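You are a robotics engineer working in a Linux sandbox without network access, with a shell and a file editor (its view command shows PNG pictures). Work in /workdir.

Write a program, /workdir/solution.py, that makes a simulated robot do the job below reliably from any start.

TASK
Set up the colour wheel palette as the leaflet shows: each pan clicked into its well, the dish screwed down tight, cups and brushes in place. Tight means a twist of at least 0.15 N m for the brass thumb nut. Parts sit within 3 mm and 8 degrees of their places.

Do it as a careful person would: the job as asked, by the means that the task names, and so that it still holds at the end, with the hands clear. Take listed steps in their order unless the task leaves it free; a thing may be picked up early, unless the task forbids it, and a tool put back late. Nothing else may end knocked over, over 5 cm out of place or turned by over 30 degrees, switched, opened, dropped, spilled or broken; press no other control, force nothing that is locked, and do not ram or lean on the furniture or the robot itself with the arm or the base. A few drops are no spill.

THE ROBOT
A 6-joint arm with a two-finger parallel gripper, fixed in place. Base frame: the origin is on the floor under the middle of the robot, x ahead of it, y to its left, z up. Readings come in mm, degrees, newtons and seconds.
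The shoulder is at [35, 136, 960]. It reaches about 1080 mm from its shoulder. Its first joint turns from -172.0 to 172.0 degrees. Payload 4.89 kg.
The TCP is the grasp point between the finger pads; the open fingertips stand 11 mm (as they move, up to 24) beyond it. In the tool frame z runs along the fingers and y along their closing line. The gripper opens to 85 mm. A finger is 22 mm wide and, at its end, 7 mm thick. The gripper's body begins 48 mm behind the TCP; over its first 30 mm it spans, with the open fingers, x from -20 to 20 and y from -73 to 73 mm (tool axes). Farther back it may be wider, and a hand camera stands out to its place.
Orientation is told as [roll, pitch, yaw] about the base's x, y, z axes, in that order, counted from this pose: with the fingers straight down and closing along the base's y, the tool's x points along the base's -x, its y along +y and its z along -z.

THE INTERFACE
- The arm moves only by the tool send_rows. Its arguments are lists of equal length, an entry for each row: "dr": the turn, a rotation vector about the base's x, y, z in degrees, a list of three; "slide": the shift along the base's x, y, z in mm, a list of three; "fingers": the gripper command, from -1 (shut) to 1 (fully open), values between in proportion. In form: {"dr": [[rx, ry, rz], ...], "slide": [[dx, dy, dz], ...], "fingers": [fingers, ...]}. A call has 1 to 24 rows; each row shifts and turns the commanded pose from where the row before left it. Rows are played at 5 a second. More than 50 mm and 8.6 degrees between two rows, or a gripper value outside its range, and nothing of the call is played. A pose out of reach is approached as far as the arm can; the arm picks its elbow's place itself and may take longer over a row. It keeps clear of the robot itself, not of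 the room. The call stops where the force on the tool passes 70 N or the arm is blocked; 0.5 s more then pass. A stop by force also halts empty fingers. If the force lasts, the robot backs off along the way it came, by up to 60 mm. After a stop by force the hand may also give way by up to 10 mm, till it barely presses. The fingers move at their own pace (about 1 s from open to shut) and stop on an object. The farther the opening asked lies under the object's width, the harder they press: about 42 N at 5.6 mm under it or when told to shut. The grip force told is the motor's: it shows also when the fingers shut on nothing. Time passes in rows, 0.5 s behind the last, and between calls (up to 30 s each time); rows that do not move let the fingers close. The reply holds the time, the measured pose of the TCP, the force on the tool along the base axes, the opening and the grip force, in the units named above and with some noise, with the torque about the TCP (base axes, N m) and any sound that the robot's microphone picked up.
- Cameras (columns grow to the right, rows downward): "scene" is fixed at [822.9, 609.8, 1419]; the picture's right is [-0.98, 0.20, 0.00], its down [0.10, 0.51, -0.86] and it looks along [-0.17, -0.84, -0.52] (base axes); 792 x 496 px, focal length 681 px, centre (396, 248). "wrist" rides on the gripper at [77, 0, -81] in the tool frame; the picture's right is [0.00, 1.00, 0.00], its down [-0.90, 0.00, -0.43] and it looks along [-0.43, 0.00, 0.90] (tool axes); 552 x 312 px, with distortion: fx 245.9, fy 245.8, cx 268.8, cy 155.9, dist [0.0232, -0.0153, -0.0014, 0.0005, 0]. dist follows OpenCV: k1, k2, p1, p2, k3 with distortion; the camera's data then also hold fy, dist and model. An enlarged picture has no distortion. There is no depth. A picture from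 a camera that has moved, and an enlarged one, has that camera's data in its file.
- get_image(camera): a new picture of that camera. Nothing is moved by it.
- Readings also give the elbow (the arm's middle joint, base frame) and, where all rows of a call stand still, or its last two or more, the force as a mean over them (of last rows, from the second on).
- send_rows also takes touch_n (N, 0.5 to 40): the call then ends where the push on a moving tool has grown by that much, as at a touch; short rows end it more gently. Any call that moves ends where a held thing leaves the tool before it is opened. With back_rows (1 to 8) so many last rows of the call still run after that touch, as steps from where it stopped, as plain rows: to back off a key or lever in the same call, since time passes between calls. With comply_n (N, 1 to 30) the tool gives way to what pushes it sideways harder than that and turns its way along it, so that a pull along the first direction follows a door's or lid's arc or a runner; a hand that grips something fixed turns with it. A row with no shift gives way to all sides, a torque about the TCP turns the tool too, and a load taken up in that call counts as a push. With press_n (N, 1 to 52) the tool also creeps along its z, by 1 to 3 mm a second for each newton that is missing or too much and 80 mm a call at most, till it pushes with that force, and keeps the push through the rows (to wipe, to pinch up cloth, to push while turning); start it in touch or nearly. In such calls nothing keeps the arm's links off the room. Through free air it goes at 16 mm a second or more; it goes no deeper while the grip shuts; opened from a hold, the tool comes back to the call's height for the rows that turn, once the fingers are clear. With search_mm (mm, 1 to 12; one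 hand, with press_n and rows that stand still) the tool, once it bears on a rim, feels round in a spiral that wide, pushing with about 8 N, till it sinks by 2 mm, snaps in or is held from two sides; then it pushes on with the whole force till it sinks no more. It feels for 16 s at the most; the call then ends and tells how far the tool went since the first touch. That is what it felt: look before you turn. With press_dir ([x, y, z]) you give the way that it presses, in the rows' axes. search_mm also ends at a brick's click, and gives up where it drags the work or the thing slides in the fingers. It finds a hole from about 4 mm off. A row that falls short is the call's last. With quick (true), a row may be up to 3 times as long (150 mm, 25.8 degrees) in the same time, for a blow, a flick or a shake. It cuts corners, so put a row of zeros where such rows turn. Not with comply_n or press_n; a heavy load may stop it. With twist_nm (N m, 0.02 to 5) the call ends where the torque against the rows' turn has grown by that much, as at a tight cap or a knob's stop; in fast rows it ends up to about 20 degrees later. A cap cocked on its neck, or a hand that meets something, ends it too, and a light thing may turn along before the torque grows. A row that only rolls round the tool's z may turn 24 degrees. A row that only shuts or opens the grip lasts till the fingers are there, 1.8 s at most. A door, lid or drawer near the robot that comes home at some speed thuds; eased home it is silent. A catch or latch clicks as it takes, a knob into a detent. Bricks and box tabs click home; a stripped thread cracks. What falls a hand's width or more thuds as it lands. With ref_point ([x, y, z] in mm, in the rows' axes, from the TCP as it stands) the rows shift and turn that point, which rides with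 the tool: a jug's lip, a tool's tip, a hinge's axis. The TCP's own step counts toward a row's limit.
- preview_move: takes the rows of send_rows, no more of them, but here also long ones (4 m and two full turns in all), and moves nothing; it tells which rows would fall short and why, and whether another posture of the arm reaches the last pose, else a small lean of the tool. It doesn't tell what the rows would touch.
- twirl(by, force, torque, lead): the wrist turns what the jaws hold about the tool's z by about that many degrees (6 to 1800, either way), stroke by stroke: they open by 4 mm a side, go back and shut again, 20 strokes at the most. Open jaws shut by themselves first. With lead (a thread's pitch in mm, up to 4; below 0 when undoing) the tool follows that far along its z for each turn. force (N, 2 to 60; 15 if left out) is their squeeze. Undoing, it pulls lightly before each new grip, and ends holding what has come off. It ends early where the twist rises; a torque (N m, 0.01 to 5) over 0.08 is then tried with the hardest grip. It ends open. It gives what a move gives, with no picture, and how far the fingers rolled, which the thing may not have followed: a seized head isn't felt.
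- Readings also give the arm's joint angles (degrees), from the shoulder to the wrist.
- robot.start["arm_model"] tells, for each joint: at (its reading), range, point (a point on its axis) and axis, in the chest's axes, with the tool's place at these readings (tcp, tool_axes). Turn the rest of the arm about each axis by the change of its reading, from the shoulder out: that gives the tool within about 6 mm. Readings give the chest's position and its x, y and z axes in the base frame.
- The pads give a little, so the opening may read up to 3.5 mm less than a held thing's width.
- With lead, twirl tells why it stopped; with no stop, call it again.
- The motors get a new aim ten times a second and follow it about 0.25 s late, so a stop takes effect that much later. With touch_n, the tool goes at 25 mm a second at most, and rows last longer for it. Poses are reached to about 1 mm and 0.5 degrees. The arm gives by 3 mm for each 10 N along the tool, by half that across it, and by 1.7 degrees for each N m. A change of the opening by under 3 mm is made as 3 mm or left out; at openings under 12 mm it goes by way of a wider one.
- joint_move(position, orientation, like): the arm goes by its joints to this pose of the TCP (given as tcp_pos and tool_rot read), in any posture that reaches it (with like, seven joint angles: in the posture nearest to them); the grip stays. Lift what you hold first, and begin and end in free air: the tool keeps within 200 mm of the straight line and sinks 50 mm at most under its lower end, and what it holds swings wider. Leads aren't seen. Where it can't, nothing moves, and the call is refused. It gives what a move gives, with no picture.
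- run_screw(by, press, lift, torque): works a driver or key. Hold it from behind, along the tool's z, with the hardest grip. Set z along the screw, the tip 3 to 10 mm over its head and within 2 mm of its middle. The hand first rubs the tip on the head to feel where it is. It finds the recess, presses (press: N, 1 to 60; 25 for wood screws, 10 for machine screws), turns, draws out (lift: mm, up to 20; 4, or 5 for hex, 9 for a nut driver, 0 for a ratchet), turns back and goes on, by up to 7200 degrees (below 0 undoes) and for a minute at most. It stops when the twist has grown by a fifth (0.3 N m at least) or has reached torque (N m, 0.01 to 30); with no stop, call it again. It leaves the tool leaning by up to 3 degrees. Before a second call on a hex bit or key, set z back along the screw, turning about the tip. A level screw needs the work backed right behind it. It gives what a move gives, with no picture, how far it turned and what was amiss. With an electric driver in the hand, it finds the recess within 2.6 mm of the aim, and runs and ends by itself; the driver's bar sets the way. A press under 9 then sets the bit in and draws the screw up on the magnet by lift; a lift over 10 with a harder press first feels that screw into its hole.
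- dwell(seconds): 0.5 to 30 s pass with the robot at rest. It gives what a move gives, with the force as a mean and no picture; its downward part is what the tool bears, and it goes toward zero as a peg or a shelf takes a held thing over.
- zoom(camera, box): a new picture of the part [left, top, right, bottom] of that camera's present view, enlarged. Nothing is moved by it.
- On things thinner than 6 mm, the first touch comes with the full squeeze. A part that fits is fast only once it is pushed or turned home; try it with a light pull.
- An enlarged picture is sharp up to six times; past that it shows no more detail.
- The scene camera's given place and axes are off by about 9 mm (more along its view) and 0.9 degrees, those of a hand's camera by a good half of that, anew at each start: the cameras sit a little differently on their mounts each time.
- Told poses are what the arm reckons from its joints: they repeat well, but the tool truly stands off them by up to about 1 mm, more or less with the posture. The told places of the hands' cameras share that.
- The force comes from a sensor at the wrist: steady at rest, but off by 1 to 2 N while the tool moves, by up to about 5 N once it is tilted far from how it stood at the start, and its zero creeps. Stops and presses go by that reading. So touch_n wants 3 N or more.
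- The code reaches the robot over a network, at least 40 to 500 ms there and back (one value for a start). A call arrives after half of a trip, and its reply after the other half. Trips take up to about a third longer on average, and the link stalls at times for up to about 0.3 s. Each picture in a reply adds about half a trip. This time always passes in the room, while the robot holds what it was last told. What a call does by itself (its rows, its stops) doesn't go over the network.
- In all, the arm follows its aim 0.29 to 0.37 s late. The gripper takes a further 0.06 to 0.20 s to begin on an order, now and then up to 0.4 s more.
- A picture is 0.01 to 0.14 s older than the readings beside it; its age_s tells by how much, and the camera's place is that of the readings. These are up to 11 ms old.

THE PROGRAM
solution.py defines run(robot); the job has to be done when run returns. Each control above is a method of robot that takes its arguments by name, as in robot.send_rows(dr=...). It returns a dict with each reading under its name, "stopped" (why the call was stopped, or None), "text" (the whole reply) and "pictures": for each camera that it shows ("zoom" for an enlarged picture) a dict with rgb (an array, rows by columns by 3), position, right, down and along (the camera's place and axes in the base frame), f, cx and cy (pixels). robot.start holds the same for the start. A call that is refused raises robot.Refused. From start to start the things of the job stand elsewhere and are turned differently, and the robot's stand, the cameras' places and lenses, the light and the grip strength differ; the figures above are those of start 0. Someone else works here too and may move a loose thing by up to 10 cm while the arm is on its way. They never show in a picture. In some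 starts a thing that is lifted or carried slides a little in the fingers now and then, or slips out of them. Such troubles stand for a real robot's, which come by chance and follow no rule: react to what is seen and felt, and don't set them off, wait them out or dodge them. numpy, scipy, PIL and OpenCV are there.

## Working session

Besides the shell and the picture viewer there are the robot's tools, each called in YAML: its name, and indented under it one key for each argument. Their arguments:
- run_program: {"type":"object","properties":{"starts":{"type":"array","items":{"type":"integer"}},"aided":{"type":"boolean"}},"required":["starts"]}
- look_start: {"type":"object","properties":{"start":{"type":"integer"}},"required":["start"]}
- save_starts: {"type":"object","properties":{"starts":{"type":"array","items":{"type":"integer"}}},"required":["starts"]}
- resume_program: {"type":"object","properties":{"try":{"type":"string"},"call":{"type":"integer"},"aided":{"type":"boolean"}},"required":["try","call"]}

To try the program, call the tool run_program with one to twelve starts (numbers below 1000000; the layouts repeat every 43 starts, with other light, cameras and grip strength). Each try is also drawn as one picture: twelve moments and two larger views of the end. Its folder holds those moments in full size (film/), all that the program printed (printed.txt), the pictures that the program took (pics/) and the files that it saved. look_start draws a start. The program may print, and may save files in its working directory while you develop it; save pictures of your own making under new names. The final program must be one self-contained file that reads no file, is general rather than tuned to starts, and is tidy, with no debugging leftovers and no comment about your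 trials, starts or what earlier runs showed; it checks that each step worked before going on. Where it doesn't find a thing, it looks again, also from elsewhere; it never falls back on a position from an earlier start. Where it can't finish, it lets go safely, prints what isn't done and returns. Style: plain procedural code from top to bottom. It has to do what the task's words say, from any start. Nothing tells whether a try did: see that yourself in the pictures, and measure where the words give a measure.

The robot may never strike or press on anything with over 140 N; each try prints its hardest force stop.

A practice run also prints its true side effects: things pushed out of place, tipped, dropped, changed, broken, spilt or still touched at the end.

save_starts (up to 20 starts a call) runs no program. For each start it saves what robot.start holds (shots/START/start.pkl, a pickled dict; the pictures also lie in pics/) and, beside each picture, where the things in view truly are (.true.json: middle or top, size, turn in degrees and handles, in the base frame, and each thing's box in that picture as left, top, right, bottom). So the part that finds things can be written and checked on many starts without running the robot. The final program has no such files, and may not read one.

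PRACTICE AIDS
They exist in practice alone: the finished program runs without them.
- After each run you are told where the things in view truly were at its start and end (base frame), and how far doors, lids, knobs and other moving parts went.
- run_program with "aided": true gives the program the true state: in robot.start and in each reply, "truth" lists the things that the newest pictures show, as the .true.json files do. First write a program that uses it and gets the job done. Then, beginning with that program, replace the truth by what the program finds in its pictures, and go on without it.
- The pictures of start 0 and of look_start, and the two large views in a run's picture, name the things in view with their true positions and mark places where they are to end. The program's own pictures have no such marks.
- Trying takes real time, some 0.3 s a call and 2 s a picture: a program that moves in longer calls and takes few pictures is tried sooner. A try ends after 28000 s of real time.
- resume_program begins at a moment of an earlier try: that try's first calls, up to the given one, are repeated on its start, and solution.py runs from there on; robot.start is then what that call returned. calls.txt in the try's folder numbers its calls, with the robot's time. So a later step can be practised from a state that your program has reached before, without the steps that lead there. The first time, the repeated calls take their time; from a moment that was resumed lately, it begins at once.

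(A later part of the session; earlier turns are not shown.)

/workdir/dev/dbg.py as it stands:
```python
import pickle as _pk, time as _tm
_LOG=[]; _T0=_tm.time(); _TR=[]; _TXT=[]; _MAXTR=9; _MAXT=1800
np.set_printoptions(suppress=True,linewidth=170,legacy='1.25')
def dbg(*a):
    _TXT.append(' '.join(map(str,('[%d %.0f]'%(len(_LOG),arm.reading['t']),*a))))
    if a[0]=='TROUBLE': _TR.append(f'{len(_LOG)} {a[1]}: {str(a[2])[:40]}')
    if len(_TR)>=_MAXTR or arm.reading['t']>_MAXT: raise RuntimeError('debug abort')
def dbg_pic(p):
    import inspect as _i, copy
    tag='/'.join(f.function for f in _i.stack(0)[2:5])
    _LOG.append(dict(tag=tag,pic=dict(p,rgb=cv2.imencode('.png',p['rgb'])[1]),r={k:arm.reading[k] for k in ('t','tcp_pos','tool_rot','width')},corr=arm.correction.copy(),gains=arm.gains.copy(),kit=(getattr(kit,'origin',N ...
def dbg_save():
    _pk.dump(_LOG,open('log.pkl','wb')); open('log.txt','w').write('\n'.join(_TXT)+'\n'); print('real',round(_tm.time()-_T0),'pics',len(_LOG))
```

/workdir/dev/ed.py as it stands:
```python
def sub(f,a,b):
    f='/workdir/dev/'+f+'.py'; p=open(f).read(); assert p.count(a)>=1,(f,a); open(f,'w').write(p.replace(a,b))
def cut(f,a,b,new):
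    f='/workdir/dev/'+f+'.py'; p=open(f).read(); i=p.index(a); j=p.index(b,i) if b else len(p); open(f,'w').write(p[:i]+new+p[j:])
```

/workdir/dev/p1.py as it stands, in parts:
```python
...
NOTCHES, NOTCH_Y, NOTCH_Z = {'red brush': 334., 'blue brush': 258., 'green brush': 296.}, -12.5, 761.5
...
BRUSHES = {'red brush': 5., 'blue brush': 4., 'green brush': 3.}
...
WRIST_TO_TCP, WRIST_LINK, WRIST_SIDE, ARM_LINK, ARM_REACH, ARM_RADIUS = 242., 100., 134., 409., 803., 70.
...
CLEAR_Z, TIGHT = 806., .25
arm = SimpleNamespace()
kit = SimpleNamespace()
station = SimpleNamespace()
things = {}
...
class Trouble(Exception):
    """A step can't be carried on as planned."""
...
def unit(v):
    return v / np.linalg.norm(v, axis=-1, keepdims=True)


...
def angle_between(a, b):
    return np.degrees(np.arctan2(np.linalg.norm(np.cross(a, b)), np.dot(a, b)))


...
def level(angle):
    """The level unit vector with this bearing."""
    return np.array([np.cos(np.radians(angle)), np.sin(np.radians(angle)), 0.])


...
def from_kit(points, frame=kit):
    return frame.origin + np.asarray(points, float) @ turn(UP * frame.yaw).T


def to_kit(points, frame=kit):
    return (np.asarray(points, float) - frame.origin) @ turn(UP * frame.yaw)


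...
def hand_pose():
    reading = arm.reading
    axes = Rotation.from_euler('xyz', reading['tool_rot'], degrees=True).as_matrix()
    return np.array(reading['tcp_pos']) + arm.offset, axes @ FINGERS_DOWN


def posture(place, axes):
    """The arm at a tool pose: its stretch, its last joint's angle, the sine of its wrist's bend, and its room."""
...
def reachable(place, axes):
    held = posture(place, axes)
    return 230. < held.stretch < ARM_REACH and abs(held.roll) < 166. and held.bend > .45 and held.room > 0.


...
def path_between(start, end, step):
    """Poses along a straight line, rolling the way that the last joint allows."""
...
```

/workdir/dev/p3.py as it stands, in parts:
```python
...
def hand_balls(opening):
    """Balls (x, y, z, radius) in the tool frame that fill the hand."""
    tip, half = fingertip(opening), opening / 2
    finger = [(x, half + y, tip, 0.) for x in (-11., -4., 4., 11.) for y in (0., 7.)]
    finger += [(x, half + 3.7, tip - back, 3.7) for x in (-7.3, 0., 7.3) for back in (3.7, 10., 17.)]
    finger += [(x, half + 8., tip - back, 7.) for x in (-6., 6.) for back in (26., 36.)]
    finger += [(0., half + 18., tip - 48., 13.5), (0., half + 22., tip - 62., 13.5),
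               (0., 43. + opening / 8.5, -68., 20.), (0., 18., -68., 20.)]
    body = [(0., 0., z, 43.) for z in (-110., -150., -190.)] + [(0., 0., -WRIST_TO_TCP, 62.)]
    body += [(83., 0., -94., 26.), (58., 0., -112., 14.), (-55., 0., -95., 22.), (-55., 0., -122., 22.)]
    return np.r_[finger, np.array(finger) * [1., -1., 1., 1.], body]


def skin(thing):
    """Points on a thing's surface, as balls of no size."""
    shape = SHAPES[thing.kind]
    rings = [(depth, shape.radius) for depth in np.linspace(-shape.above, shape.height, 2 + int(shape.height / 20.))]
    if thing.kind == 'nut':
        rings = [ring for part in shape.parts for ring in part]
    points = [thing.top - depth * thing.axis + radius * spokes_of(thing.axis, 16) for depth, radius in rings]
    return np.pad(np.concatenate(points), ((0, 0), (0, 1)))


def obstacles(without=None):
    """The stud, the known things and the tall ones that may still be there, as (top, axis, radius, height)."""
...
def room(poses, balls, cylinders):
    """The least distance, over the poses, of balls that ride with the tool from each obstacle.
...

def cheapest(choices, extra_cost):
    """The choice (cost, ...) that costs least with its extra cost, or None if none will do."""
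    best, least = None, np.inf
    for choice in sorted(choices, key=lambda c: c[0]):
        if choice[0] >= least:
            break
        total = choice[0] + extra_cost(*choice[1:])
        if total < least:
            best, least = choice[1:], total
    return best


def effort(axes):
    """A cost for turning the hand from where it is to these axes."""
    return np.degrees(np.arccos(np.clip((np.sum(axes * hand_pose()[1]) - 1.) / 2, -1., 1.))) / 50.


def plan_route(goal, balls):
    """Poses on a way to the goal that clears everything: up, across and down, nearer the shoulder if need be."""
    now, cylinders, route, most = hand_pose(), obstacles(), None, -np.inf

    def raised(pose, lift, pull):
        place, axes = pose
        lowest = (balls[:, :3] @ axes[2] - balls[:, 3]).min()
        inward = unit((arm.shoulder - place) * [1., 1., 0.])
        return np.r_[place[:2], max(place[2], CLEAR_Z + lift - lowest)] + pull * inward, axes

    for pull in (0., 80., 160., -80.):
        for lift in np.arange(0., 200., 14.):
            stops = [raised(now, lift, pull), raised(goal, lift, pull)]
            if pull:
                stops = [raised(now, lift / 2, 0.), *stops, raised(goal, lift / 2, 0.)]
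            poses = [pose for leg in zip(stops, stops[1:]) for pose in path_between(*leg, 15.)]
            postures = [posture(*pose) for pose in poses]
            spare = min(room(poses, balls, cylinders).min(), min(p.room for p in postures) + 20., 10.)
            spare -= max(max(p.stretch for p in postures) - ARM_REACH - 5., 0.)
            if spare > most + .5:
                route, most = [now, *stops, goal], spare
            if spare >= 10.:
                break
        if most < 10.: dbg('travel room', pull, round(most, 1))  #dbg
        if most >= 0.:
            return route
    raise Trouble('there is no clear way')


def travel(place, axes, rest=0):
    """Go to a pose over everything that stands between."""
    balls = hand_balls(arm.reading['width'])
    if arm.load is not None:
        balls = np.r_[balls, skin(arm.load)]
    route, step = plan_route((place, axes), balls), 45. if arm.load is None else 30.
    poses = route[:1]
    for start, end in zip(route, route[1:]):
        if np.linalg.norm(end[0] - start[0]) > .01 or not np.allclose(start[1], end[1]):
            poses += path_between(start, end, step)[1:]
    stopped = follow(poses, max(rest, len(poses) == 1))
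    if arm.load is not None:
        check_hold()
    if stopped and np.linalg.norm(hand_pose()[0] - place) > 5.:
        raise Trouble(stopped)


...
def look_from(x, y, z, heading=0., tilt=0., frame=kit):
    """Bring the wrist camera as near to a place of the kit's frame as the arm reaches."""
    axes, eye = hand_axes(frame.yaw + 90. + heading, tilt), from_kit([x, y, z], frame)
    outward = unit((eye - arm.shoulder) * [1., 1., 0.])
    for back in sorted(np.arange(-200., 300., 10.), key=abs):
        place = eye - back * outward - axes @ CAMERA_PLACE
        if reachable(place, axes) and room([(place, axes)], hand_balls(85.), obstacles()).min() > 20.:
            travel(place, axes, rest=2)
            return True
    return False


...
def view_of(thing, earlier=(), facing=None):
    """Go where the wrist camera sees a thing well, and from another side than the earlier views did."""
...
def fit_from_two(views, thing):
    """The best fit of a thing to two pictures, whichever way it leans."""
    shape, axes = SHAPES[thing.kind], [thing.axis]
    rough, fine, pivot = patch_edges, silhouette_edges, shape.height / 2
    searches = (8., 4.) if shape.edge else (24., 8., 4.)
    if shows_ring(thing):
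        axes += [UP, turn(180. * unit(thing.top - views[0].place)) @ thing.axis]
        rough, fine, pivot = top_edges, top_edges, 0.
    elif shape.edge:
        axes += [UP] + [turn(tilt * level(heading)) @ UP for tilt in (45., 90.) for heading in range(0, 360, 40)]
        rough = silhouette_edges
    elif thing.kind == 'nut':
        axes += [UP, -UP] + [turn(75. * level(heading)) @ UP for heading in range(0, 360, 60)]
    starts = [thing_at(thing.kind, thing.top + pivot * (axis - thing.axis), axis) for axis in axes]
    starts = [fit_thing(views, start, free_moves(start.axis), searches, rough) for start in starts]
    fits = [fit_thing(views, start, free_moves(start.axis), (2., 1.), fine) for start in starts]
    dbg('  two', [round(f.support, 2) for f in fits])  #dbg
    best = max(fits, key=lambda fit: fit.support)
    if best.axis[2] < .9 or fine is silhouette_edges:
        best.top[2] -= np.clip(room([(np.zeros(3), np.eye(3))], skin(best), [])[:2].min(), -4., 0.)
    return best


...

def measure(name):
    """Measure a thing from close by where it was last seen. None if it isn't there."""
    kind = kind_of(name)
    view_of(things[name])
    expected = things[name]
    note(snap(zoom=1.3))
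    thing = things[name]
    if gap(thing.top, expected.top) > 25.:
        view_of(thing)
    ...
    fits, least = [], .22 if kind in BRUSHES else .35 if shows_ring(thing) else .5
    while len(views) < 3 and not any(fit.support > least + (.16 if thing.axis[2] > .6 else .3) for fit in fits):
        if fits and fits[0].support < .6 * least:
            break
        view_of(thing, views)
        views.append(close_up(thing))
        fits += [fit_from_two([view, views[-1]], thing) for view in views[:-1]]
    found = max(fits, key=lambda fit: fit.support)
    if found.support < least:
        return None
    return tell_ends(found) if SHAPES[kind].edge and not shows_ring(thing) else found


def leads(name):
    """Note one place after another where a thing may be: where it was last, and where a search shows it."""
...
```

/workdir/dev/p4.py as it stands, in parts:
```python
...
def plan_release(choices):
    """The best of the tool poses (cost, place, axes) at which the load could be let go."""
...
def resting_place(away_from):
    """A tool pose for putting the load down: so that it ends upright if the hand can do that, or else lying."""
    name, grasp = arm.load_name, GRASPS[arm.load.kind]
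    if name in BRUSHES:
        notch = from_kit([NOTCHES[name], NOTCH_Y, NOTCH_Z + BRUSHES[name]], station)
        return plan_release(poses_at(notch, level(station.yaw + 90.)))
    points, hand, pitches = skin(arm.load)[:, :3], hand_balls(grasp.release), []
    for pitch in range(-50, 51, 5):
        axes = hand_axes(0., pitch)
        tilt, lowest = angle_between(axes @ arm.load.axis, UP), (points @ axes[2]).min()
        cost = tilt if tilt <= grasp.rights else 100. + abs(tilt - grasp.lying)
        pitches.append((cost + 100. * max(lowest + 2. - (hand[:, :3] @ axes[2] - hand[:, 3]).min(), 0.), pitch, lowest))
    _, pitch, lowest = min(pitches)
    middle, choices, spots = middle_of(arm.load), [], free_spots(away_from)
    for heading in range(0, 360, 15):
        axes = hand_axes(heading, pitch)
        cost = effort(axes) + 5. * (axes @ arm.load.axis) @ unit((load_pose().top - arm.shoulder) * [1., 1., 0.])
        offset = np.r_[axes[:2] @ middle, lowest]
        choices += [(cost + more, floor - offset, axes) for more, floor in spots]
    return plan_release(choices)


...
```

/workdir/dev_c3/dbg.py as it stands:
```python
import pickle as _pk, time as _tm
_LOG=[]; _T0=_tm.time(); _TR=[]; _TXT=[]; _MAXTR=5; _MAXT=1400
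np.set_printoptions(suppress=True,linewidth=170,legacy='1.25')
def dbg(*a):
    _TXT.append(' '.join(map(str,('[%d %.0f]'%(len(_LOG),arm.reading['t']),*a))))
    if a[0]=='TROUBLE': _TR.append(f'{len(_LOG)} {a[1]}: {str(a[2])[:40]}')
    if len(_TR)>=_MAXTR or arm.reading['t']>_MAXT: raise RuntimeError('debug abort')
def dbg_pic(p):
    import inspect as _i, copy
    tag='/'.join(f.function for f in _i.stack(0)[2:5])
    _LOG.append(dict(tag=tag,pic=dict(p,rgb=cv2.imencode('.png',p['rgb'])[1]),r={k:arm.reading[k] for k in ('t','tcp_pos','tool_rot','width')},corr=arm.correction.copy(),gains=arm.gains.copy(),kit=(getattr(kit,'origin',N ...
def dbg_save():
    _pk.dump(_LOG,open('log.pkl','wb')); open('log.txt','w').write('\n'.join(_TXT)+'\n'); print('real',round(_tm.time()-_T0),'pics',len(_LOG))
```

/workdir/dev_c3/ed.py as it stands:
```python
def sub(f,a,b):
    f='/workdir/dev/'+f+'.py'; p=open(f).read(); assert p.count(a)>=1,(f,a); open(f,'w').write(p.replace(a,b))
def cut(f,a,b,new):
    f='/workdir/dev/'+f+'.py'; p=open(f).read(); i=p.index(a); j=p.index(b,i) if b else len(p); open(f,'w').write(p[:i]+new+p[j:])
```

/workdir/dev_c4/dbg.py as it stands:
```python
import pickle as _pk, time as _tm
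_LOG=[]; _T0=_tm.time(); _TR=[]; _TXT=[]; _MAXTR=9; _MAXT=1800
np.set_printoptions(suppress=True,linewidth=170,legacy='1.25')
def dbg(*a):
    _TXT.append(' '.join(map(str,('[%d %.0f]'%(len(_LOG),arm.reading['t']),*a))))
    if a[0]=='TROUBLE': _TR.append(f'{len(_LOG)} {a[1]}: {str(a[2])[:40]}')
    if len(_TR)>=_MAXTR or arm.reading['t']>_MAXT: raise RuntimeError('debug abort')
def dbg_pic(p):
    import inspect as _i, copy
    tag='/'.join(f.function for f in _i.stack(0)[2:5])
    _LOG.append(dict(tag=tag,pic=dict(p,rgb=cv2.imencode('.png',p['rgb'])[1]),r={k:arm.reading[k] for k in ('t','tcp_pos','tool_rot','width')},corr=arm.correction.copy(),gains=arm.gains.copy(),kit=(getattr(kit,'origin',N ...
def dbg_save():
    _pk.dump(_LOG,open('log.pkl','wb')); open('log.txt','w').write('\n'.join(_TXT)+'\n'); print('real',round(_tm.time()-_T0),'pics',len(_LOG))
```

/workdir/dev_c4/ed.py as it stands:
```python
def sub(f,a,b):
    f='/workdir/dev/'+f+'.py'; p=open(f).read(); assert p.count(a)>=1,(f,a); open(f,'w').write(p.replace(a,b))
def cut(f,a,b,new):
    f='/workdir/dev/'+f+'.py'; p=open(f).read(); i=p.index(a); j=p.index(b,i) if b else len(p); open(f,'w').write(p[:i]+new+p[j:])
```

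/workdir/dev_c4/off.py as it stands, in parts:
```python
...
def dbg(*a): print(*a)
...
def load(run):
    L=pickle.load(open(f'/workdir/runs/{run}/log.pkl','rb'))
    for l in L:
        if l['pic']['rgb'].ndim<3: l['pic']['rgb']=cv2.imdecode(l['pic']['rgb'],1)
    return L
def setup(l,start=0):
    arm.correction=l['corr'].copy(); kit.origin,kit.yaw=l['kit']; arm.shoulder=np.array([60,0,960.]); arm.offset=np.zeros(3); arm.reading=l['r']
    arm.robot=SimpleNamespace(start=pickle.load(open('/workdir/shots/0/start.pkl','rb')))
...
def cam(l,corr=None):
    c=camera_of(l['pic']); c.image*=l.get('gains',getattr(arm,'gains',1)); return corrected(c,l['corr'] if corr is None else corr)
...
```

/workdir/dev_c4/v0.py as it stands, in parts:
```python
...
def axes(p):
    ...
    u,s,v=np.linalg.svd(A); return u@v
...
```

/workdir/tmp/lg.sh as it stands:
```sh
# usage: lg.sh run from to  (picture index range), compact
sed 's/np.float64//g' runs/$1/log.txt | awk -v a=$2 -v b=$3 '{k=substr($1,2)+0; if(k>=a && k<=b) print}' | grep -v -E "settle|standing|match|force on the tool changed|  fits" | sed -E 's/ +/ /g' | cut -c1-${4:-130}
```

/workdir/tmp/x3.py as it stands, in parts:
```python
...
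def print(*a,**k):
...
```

View /workdir/tmp/a.png

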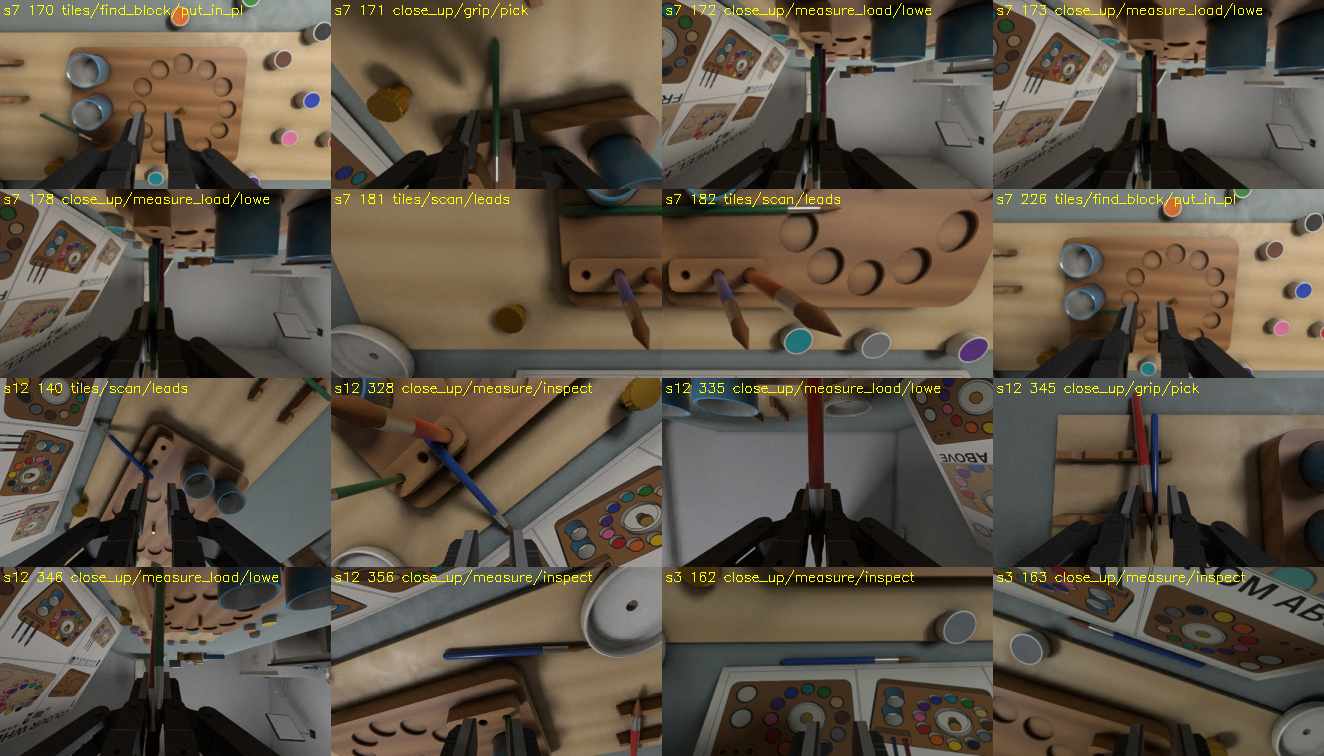

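```bash
cd /workdir && sh tmp/lg.sh 020_start7 186 226 190 | grep -E "STOP|travel|TROUBLE|inspect|pick" | awk '!s[substr($0,index($0,"]"),60)]++' | head -14; head -3 runs/020_start7/calls.txt | cut -c1-200; grep -n -i blocked runs/020_start7/calls.txt | head -3 | cut -c1-400; python3 - <<'E'
exec(open('/workdir/dev/off.py').read())
L=load('020_start7')
for k in (187,188,189,190,193):
    l=L[k]; setup(l); vars(station).update(l['station']); arm.shoulder=l['shoulder']; p,a=hand_pose(); print(k,l['tag'],p.round(),l['r']['tool_rot'],to_kit(p).round(),a[:,2].round(2),{k:round(float(v),2) for k,v in vars(posture(p,a)).items()})
E
```

```text
[186 477] travel room 0.0 5.7
[189 489] travel room 0.0 -3.0
[189 489] travel room 80.0 1.6
[189 493] STOP stopped in row 13: the arm was blocked; the commanded pose is now the [623.2, 134.4, 969.8]
[189 493] TROUBLE green brush stopped in row 13: the arm was blocked; the commanded pose is now the measured one
[189 493] travel room 0.0 10.0
[192 502] travel room 0.0 -2.8
[195 515] travel room 0.0 -2.9
[195 515] travel room 80.0 1.5
[195 519] travel room 0.0 9.8
[198 528] travel room 0.0 -2.7
[198 528] travel room 80.0 1.2
[201 542] travel room 0.0 -2.4
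[201 542] travel room 80.0 1.3
1 6.5 s send_rows
2 8.9 s send_rows
3 8.9 s zoom
187 close_up/measure/inspect [626. 209. 875.] [0.4, 20.1, 80.3] [ 31.  31. 875.] [-0.06 -0.34 -0.94] {'stretch': 560.25, 'roll': -64.14, 'bend': 0.95, 'room': 115.51}
188 close_up/measure/inspect [585. 153. 885.] [-0.6, -19.9, 0.4] [ 87. -10. 885.] [ 0.34 -0.01 -0.94] {'stretch': 374.3, 'roll': 2.17, 'bend': 1.0, 'room': 185.35}
189 measure/inspect/put_in_place [624. 209. 876.] [-0.1, 19.7, 80.2] [ 31.  29. 876.] [-0.06 -0.33 -0.94] {'stretch': 556.01, 'roll': -64.27, 'bend': 0.95, 'room': 115.47}
190 close_up/measure/inspect [624. 209. 876.] [-0.1, 19.7, 80.2] [ 31.  29. 876.] [-0.06 -0.33 -0.94] {'stretch': 556.01, 'roll': -64.27, 'bend': 0.95, 'room': 115.47}
193 close_up/measure/inspect [625. 209. 875.] [0.1, 20.2, 80.4] [ 32.  30. 875.] [-0.06 -0.34 -0.94] {'stretch': 558.15, 'roll': -64.24, 'bend': 0.95, 'room': 116.13}
```

View /workdir/runs/020_start7/film.png

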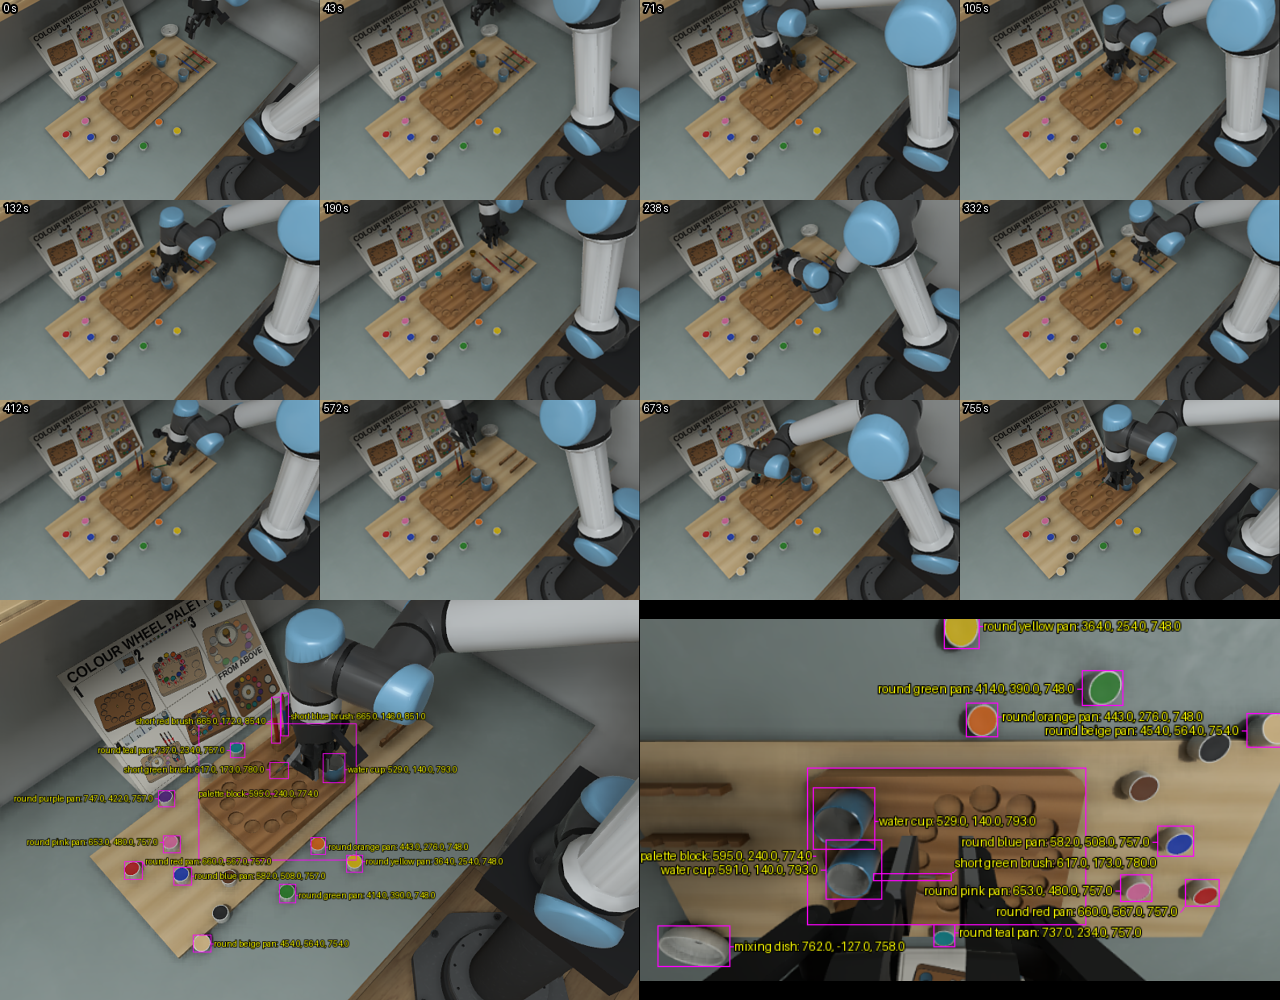

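```bash
cd /workdir && cat > tmp/t7.py <<'E'
exec(open('/workdir/dev/off.py').read())
L=load('020_start7'); l=L[188]; setup(l); vars(station).update(l['station']); arm.shoulder=l['shoulder']; things.update(l['things']); arm.load=None; arm.offset=l['offset']
def travel(place,axes,rest=0):
    balls=hand_balls(arm.reading['width']); r=plan_route((place,axes),balls)
    print('goal',place.round(),axes[:,2].round(2),vars(posture(place,axes)))
    poses=r[:1]
    for s,e in zip(r,r[1:]): poses+=path_between(s,e,45.)[1:]
    for k,(p,a) in enumerate(poses):
        h=posture(p,a); print(k,p.round(),a[:,2].round(2),round(h.stretch),round(h.roll),round(h.bend,2),round(h.room), round(room([(p,a)],balls,obstacles()).min()))
view_of(things['green brush'],[cam(L[187]),cam(L[188])]); print(arm.shoulder)
E
python3 tmp/t7.py | cut -c1-170; grep -c . runs/020_start7/printed.txt; cat runs/020_start7/printed.txt | head -5 | cut -c1-200
```

```text
travel room 0.0 -3.0
travel room 80.0 1.6
goal [727. 154. 895.] [-0.64 -0.   -0.77] {'stretch': np.float64(772.2937719778485), 'roll': np.float64(0.8187958650844354), 'bend': np.float64(0.9999281169282932), 'room
0 [584. 154. 885.] [ 0.34 -0.01 -0.94] 374 2 1.0 186 42
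1 [584. 154. 903.] [ 0.34 -0.01 -0.94] 380 2 1.0 174 57
2 [559. 146. 926.] [ 0.34 -0.01 -0.94] 364 1 1.0 182 83
3 [533. 139. 949.] [ 0.34 -0.01 -0.94] 351 1 1.0 195 107
4 [508. 131. 973.] [ 0.34 -0.01 -0.94] 340 0 1.0 211 130
5 [525. 132. 973.] [ 0.21 -0.01 -0.98] 389 0 1.0 163 122
6 [543. 133. 972.] [ 0.09 -0.01 -1.  ] 438 0 1.0 115 107
7 [561. 133. 972.] [-0.04 -0.01 -1.  ] 486 0 1.0 70 78
8 [578. 134. 972.] [-0.17 -0.01 -0.98] 535 0 1.0 32 40
9 [596. 134. 972.] [-0.3  -0.01 -0.95] 582 0 1.0 11 19
10 [614. 135. 972.] [-0.42 -0.01 -0.91] 629 0 1.0 13 27
11 [632. 136. 972.] [-0.54 -0.01 -0.84] 674 0 1.0 -17 32
12 [649. 136. 972.] [-0.64 -0.   -0.77] 718 0 1.0 -11 25
13 [675. 142. 948.] [-0.64 -0.   -0.77] 735 0 1.0 5 2
14 [701. 148. 925.] [-0.64 -0.   -0.77] 754 1 1.0 13 10
15 [727. 154. 902.] [-0.64 -0.   -0.77] 774 1 1.0 20 33
16 [727. 154. 895.] [-0.64 -0.   -0.77] 772 1 1.0 27 33
[ 60.    0.1 959.9]
3
The green brush is not in place: the hand has no way to it.
real 796 pics 256
SUMMARY done 4 70 rear cup: lost; 85 front cup: lost; 102 red brush: lost; 112 red brush: the hand has no room to put it down; 130 blue brush: lost; 162 green brush: lost; 179 green brush: it doesn't 
```

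```bash
cd /workdir && cat > /tmp/e.py <<'E'
exec(open('/workdir/dev/ed.py').read())
sub('p1',"held.room > 0.","held.room > 10.")
cut('p3',"def cheapest(choices, extra_cost):","def effort(axes):","")
cut('p3',"def plan_route(goal, balls):","    poses = route[:1]\n",'''def plan_route(*goal):
    """Poses on a way to a tool pose that clears everything: up, across and down, nearer the shoulder if need be."""
    balls = hand_balls(arm.reading['width'])
    if arm.load is not None:
        balls = np.r_[balls, skin(arm.load)]
    now, cylinders, route, most = hand_pose(), obstacles(), None, 0.

    def raised(pose, lift, pull):
        place, axes = pose
        lowest = (balls[:, :3] @ axes[2] - balls[:, 3]).min()
        inward = unit((arm.shoulder - place) * [1., 1., 0.])
        return np.r_[place[:2], max(place[2], CLEAR_Z + lift - lowest)] + pull * inward, axes

    for pull in (0., 80., 160., -80.):
        for lift in np.arange(0., 200., 28. if pull else 14.):
            stops = [raised(now, lift, pull), raised(goal, lift, pull)]
            if pull:
                stops = [raised(now, lift / 2, 0.), *stops, raised(goal, lift / 2, 0.)]
            poses = [pose for leg in zip(stops, stops[1:]) for pose in path_between(*leg, 15.)]
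            links = min(min(p.room - 5., ARM_REACH + 15. - p.stretch) for p in (posture(*pose) for pose in poses))
            spare = min(links, room(poses, balls, cylinders).min(), 10.) if links > most else links
            if spare > most + .5:
                route, most = [now, *stops, goal], spare
            if most >= 9.:
                break
        if most > 4.:
            break
    arm.spare = most, pull  #dbg
    return route


def cheapest(choices, extra_cost):
    """The choice (cost, place, axes, ...) with a clear way that costs least with its extra cost, if there is one."""
    best, least = None, np.inf
    for choice in sorted(choices, key=lambda c: c[0]):
        if choice[0] >= least:
            break
        total = choice[0] + extra_cost(*choice[1:])
        if total < least and plan_route(*choice[1:3]):
            best, least = choice[1:], total
    return best


def travel(place, axes, rest=0):
    """Go to a pose over everything that stands between."""
    route, step = plan_route(place, axes), 45. if arm.load is None else 30.
    if arm.spare[0] < 9. or arm.spare[1]: dbg('travel room', np.round(arm.spare, 1))  #dbg
    if route is None:
        raise Trouble('there is no clear way')
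''')
sub('p3',"""        if reachable(place, axes) and room([(place, axes)], hand_balls(85.), obstacles()).min() > 20.:
""","""        roomy = reachable(place, axes) and room([(place, axes)], hand_balls(85.), obstacles()).min() > 20.
        if roomy and plan_route(place, axes):
""")
sub('p3',"""    body += [(83.,""","""    body += [(0., 0., tip - back, 7.) for back in (34., 48., 62.)]
    body += [(83.,""")
# implausible fits, and a new look when a brush lies otherwise than expected
sub('p3','''    best = max(fits, key=lambda fit: fit.support)
    if best.axis[2] < .9 or fine is silhouette_edges:
        best.top[2] -= np.clip(room([(np.zeros(3), np.eye(3))], skin(best), [])[:2].min(), -4., 0.)
    return best
''','''    best = max(fits, key=lambda fit: fit.support)
    if best.axis[2] < .9 or fine is silhouette_edges:
        best.top[2] -= min(room([(np.zeros(3), np.eye(3))], skin(best), [])[:2].min(), 0.)
    return best
''')
sub('p3','''    if found.support < least:
        return None
''','''    if found.support < least:
        return None
    if kind in BRUSHES and angle_between(found.axis, thing.axis) > 20. and again:
        things[name] = found
        return measure(name, again=False)
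''')
sub('p3','def measure(name):','def measure(name, again=True):')
E
python3 /tmp/e.py; cat > tmp/t8.py <<'E'
exec(open('/workdir/dev/off.py').read())
import os
for run in sorted(os.listdir('/workdir/runs')):
    if run[:3] not in ('011','015','016','019'): continue
    try: L=pickle.load(open(f'/workdir/runs/{run}/log.pkl','rb'))
    except Exception: continue
    r=[]
    for l in L[6:]:
        if 'shoulder' not in l: break
        kit.origin,kit.yaw=l['kit']; arm.reading=l['r']; arm.offset=l['offset']; vars(station).update(l['station']); arm.shoulder=l['shoulder']
        r.append((round(posture(*hand_pose()).room),l['tag'][:28]))
    if r: print(run,sorted(set(r))[:2], 'grip/load',min([x for x in r if 'grip' in x[1] or 'load' in x[1]] or [0]))
E
python3 tmp/t8.py
```

```text
015_start14 [(48, 'tiles/search/run'), (49, 'tiles/search/run')] grip/load (141, 'close_up/measure_load/lower')
015_start15 [(42, 'close_up/measure/inspect'), (45, 'close_up/measure/inspect')] grip/load (77, 'close_up/measure_load/lower')
015_start2 [(14, 'close_up/measure/inspect'), (41, 'close_up/measure/inspect')] grip/load (67, 'close_up/measure_load/lower')
015_start23 [(46, 'close_up/measure/inspect'), (46, 'measure/inspect/put_in_place')] grip/load (61, 'close_up/measure_load/lower')
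016_start12 [(36, 'close_up/measure/inspect'), (36, 'measure/inspect/put_in_place')] grip/load (54, 'close_up/measure_load/lower')
016_start14 [(48, 'tiles/search/run'), (49, 'tiles/search/run')] grip/load (81, 'close_up/grip/pick')
016_start19 [(9, 'close_up/measure/inspect'), (45, 'close_up/measure/inspect')] grip/load (95, 'close_up/grip/pick')
016_start23 [(26, 'close_up/measure/inspect'), (44, 'close_up/measure/inspect')] grip/load (65, 'close_up/measure_load/lower')
016_start25 [(48, 'tiles/search/run'), (49, 'tiles/search/inspect')] grip/load (89, 'close_up/grip/pick')
016_start27 [(3, 'close_up/measure/inspect'), (48, 'tiles/search/run')] grip/load (81, 'close_up/grip/pick')
019_start12 [(28, 'tiles/search/inspect'), (29, 'tiles/search/inspect')] grip/load (60, 'close_up/grip/pick')
019_start3 [(31, 'close_up/measure/inspect'), (31, 'measure/inspect/put_in_place')] grip/load (44, 'close_up/grip/pick')
019_start7 [(20, 'close_up/measure/inspect'), (23, 'close_up/measure/inspect')] grip/load (28, 'close_up/grip/pick')
019_start9 [(16, 'close_up/grip/pick'), (24, 'close_up/measure/inspect')] grip/load (16, 'close_up/grip/pick')
```

```bash
cd /workdir && cat > /tmp/e.py <<'E'
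exec(open('/workdir/dev/ed.py').read())
sub('p1',"held.room > 10.","held.room > 15.")
cut('p3',"    rings = [(depth, shape.radius) for depth","    points = [thing.top - depth",'''    rings = [ring for part in shape.parts for ring in part]
    rings += [(depth, 0.) for depth in np.linspace(-shape.above, shape.height, 6)]
''')
sub('p3','"""Points on a thing\'s surface, as balls of no size."""','"""Points on a thing\'s edges and along its axis, as balls of no size."""')
E
python3 /tmp/e.py; f(){ sh tmp/lg.sh 020_start$1 $2 $3 135 | grep -v -E "LOST|block \[|heard|press|toppled\? \[\]|two|still|note [^b]| end |STOP" | uniq; echo; }; f 3 186 215; f 1 165 200; f 3 228 240
```

```text
[186 415] inspect green brush [282.1 8. 762.8] tilt 105 sup 0.8
[192 419] pick green brush lean 60 tilt 45 at [242. -25. 791.] open 24.0 depth 57
[193 431] TROUBLE green brush the hand has no room to put it down
[196 444] inspect green brush [282.7 9.8 762.4] tilt 104 sup 0.85
[202 448] pick green brush lean 80 tilt 24 at [231. -36. 796.] open 24.0 depth 75
[202 448] travel room 0.0 9.8
[203 458] TROUBLE green brush the hand has no room to put it down
[206 469] inspect green brush [283.3 11.4 762.1] tilt 104 sup 0.85
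[212 474] pick green brush lean 60 tilt 46 at [283. 17. 780.] open 24.0 depth 1
[214 489] slide [ 0.4 -0.9 0.5] 0.0 0.0
[214 492] lower green brush [-0.5 0. 21.4] False [-2.3, -0.7, 1.2]
[215 493] slide [ 0.8 -1.8 0.4] 0.0 0.0
[215 499] lower green brush [-0.3 -0.7 22. ] False [-2.3, -0.4, 1.1]

[166 342] note blue brush [185. 41. 761.] 0.0 None
[170 358] inspect blue brush [187.7 42.1 753.8] tilt 90 sup 0.73
[176 362] pick blue brush lean 80 tilt 10 at [200. 26. 776.] open 24.0 depth 20
[177 372] TROUBLE blue brush the hand has no room to put it down
[177 372] aside blue brush [258. -32. 788.] tilt 10
[180 386] inspect blue brush [258.2 -12.1 765.5] tilt 90 sup 0.88
[186 390] pick blue brush lean 80 tilt 10 at [258. -49. 781.] open 24.0 depth 37
[187 398] TROUBLE blue brush the hand has no room to put it down
[187 398] aside blue brush [258. -50. 782.] tilt 10
[190 411] inspect blue brush [257.9 -11.7 765.1] tilt 90 sup 0.73
[196 415] pick blue brush lean 60 tilt 30 at [258. -34. 779.] open 24.0 depth 23
[198 431] slide [1.1 1.1 0.6] 0.0 0.0
[198 436] lower blue brush [0.6 0. 0.5] False [3.5, -0.7, 2.7]

[229 542] inspect red brush [ 63.9 70.4 874.3] tilt 3 sup 0.5
[229 542] pick red brush lean 50 tilt 52 at [ 55. 63. 853.] open 24.0 depth 21
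[230 545] TROUBLE red brush it has moved
[233 550] inspect red brush [ 63.4 70.7 874.7] tilt 3 sup 0.55
[233 550] pick red brush lean 50 tilt 50 at [ 62. 58. 854.] open 24.0 depth 21
[234 558] straight [ 0.1 -0.2 -2.1] [-1.8, 0.0, 1.7]
[237 565] inspect red brush [ 68.2 71.7 874.6] tilt 0 sup 0.56
[237 565] DONE red brush 1.6
[240 571] inspect green brush [120.2 70.1 875.3] tilt 0 sup 0.65
[240 571] DONE green brush 0.9
```

```bash
cd /workdir && cat > /tmp/e.py <<'E'
exec(open('/workdir/dev/ed.py').read())
cut('p4',"        notch = from_kit([NOTCHES[name]","    points, hand, pitches","""        notch, along = from_kit([NOTCHES[name], NOTCH_Y, NOTCH_Z + BRUSHES[name]], station), level(station.yaw + 90.)
        return plan_release([(cost + abs(slide) / 2, place + slide * along, axes)
                             for cost, place, axes in poses_at(notch, along) for slide in (0., 10., 20., -10., -20.)])
""")
E
python3 /tmp/e.py; sed -i 's/_MAXTR=9; _MAXT=1800/_MAXTR=14; _MAXT=2400/' dev/dbg.py; sh build.sh
```

```text
(no output)
```

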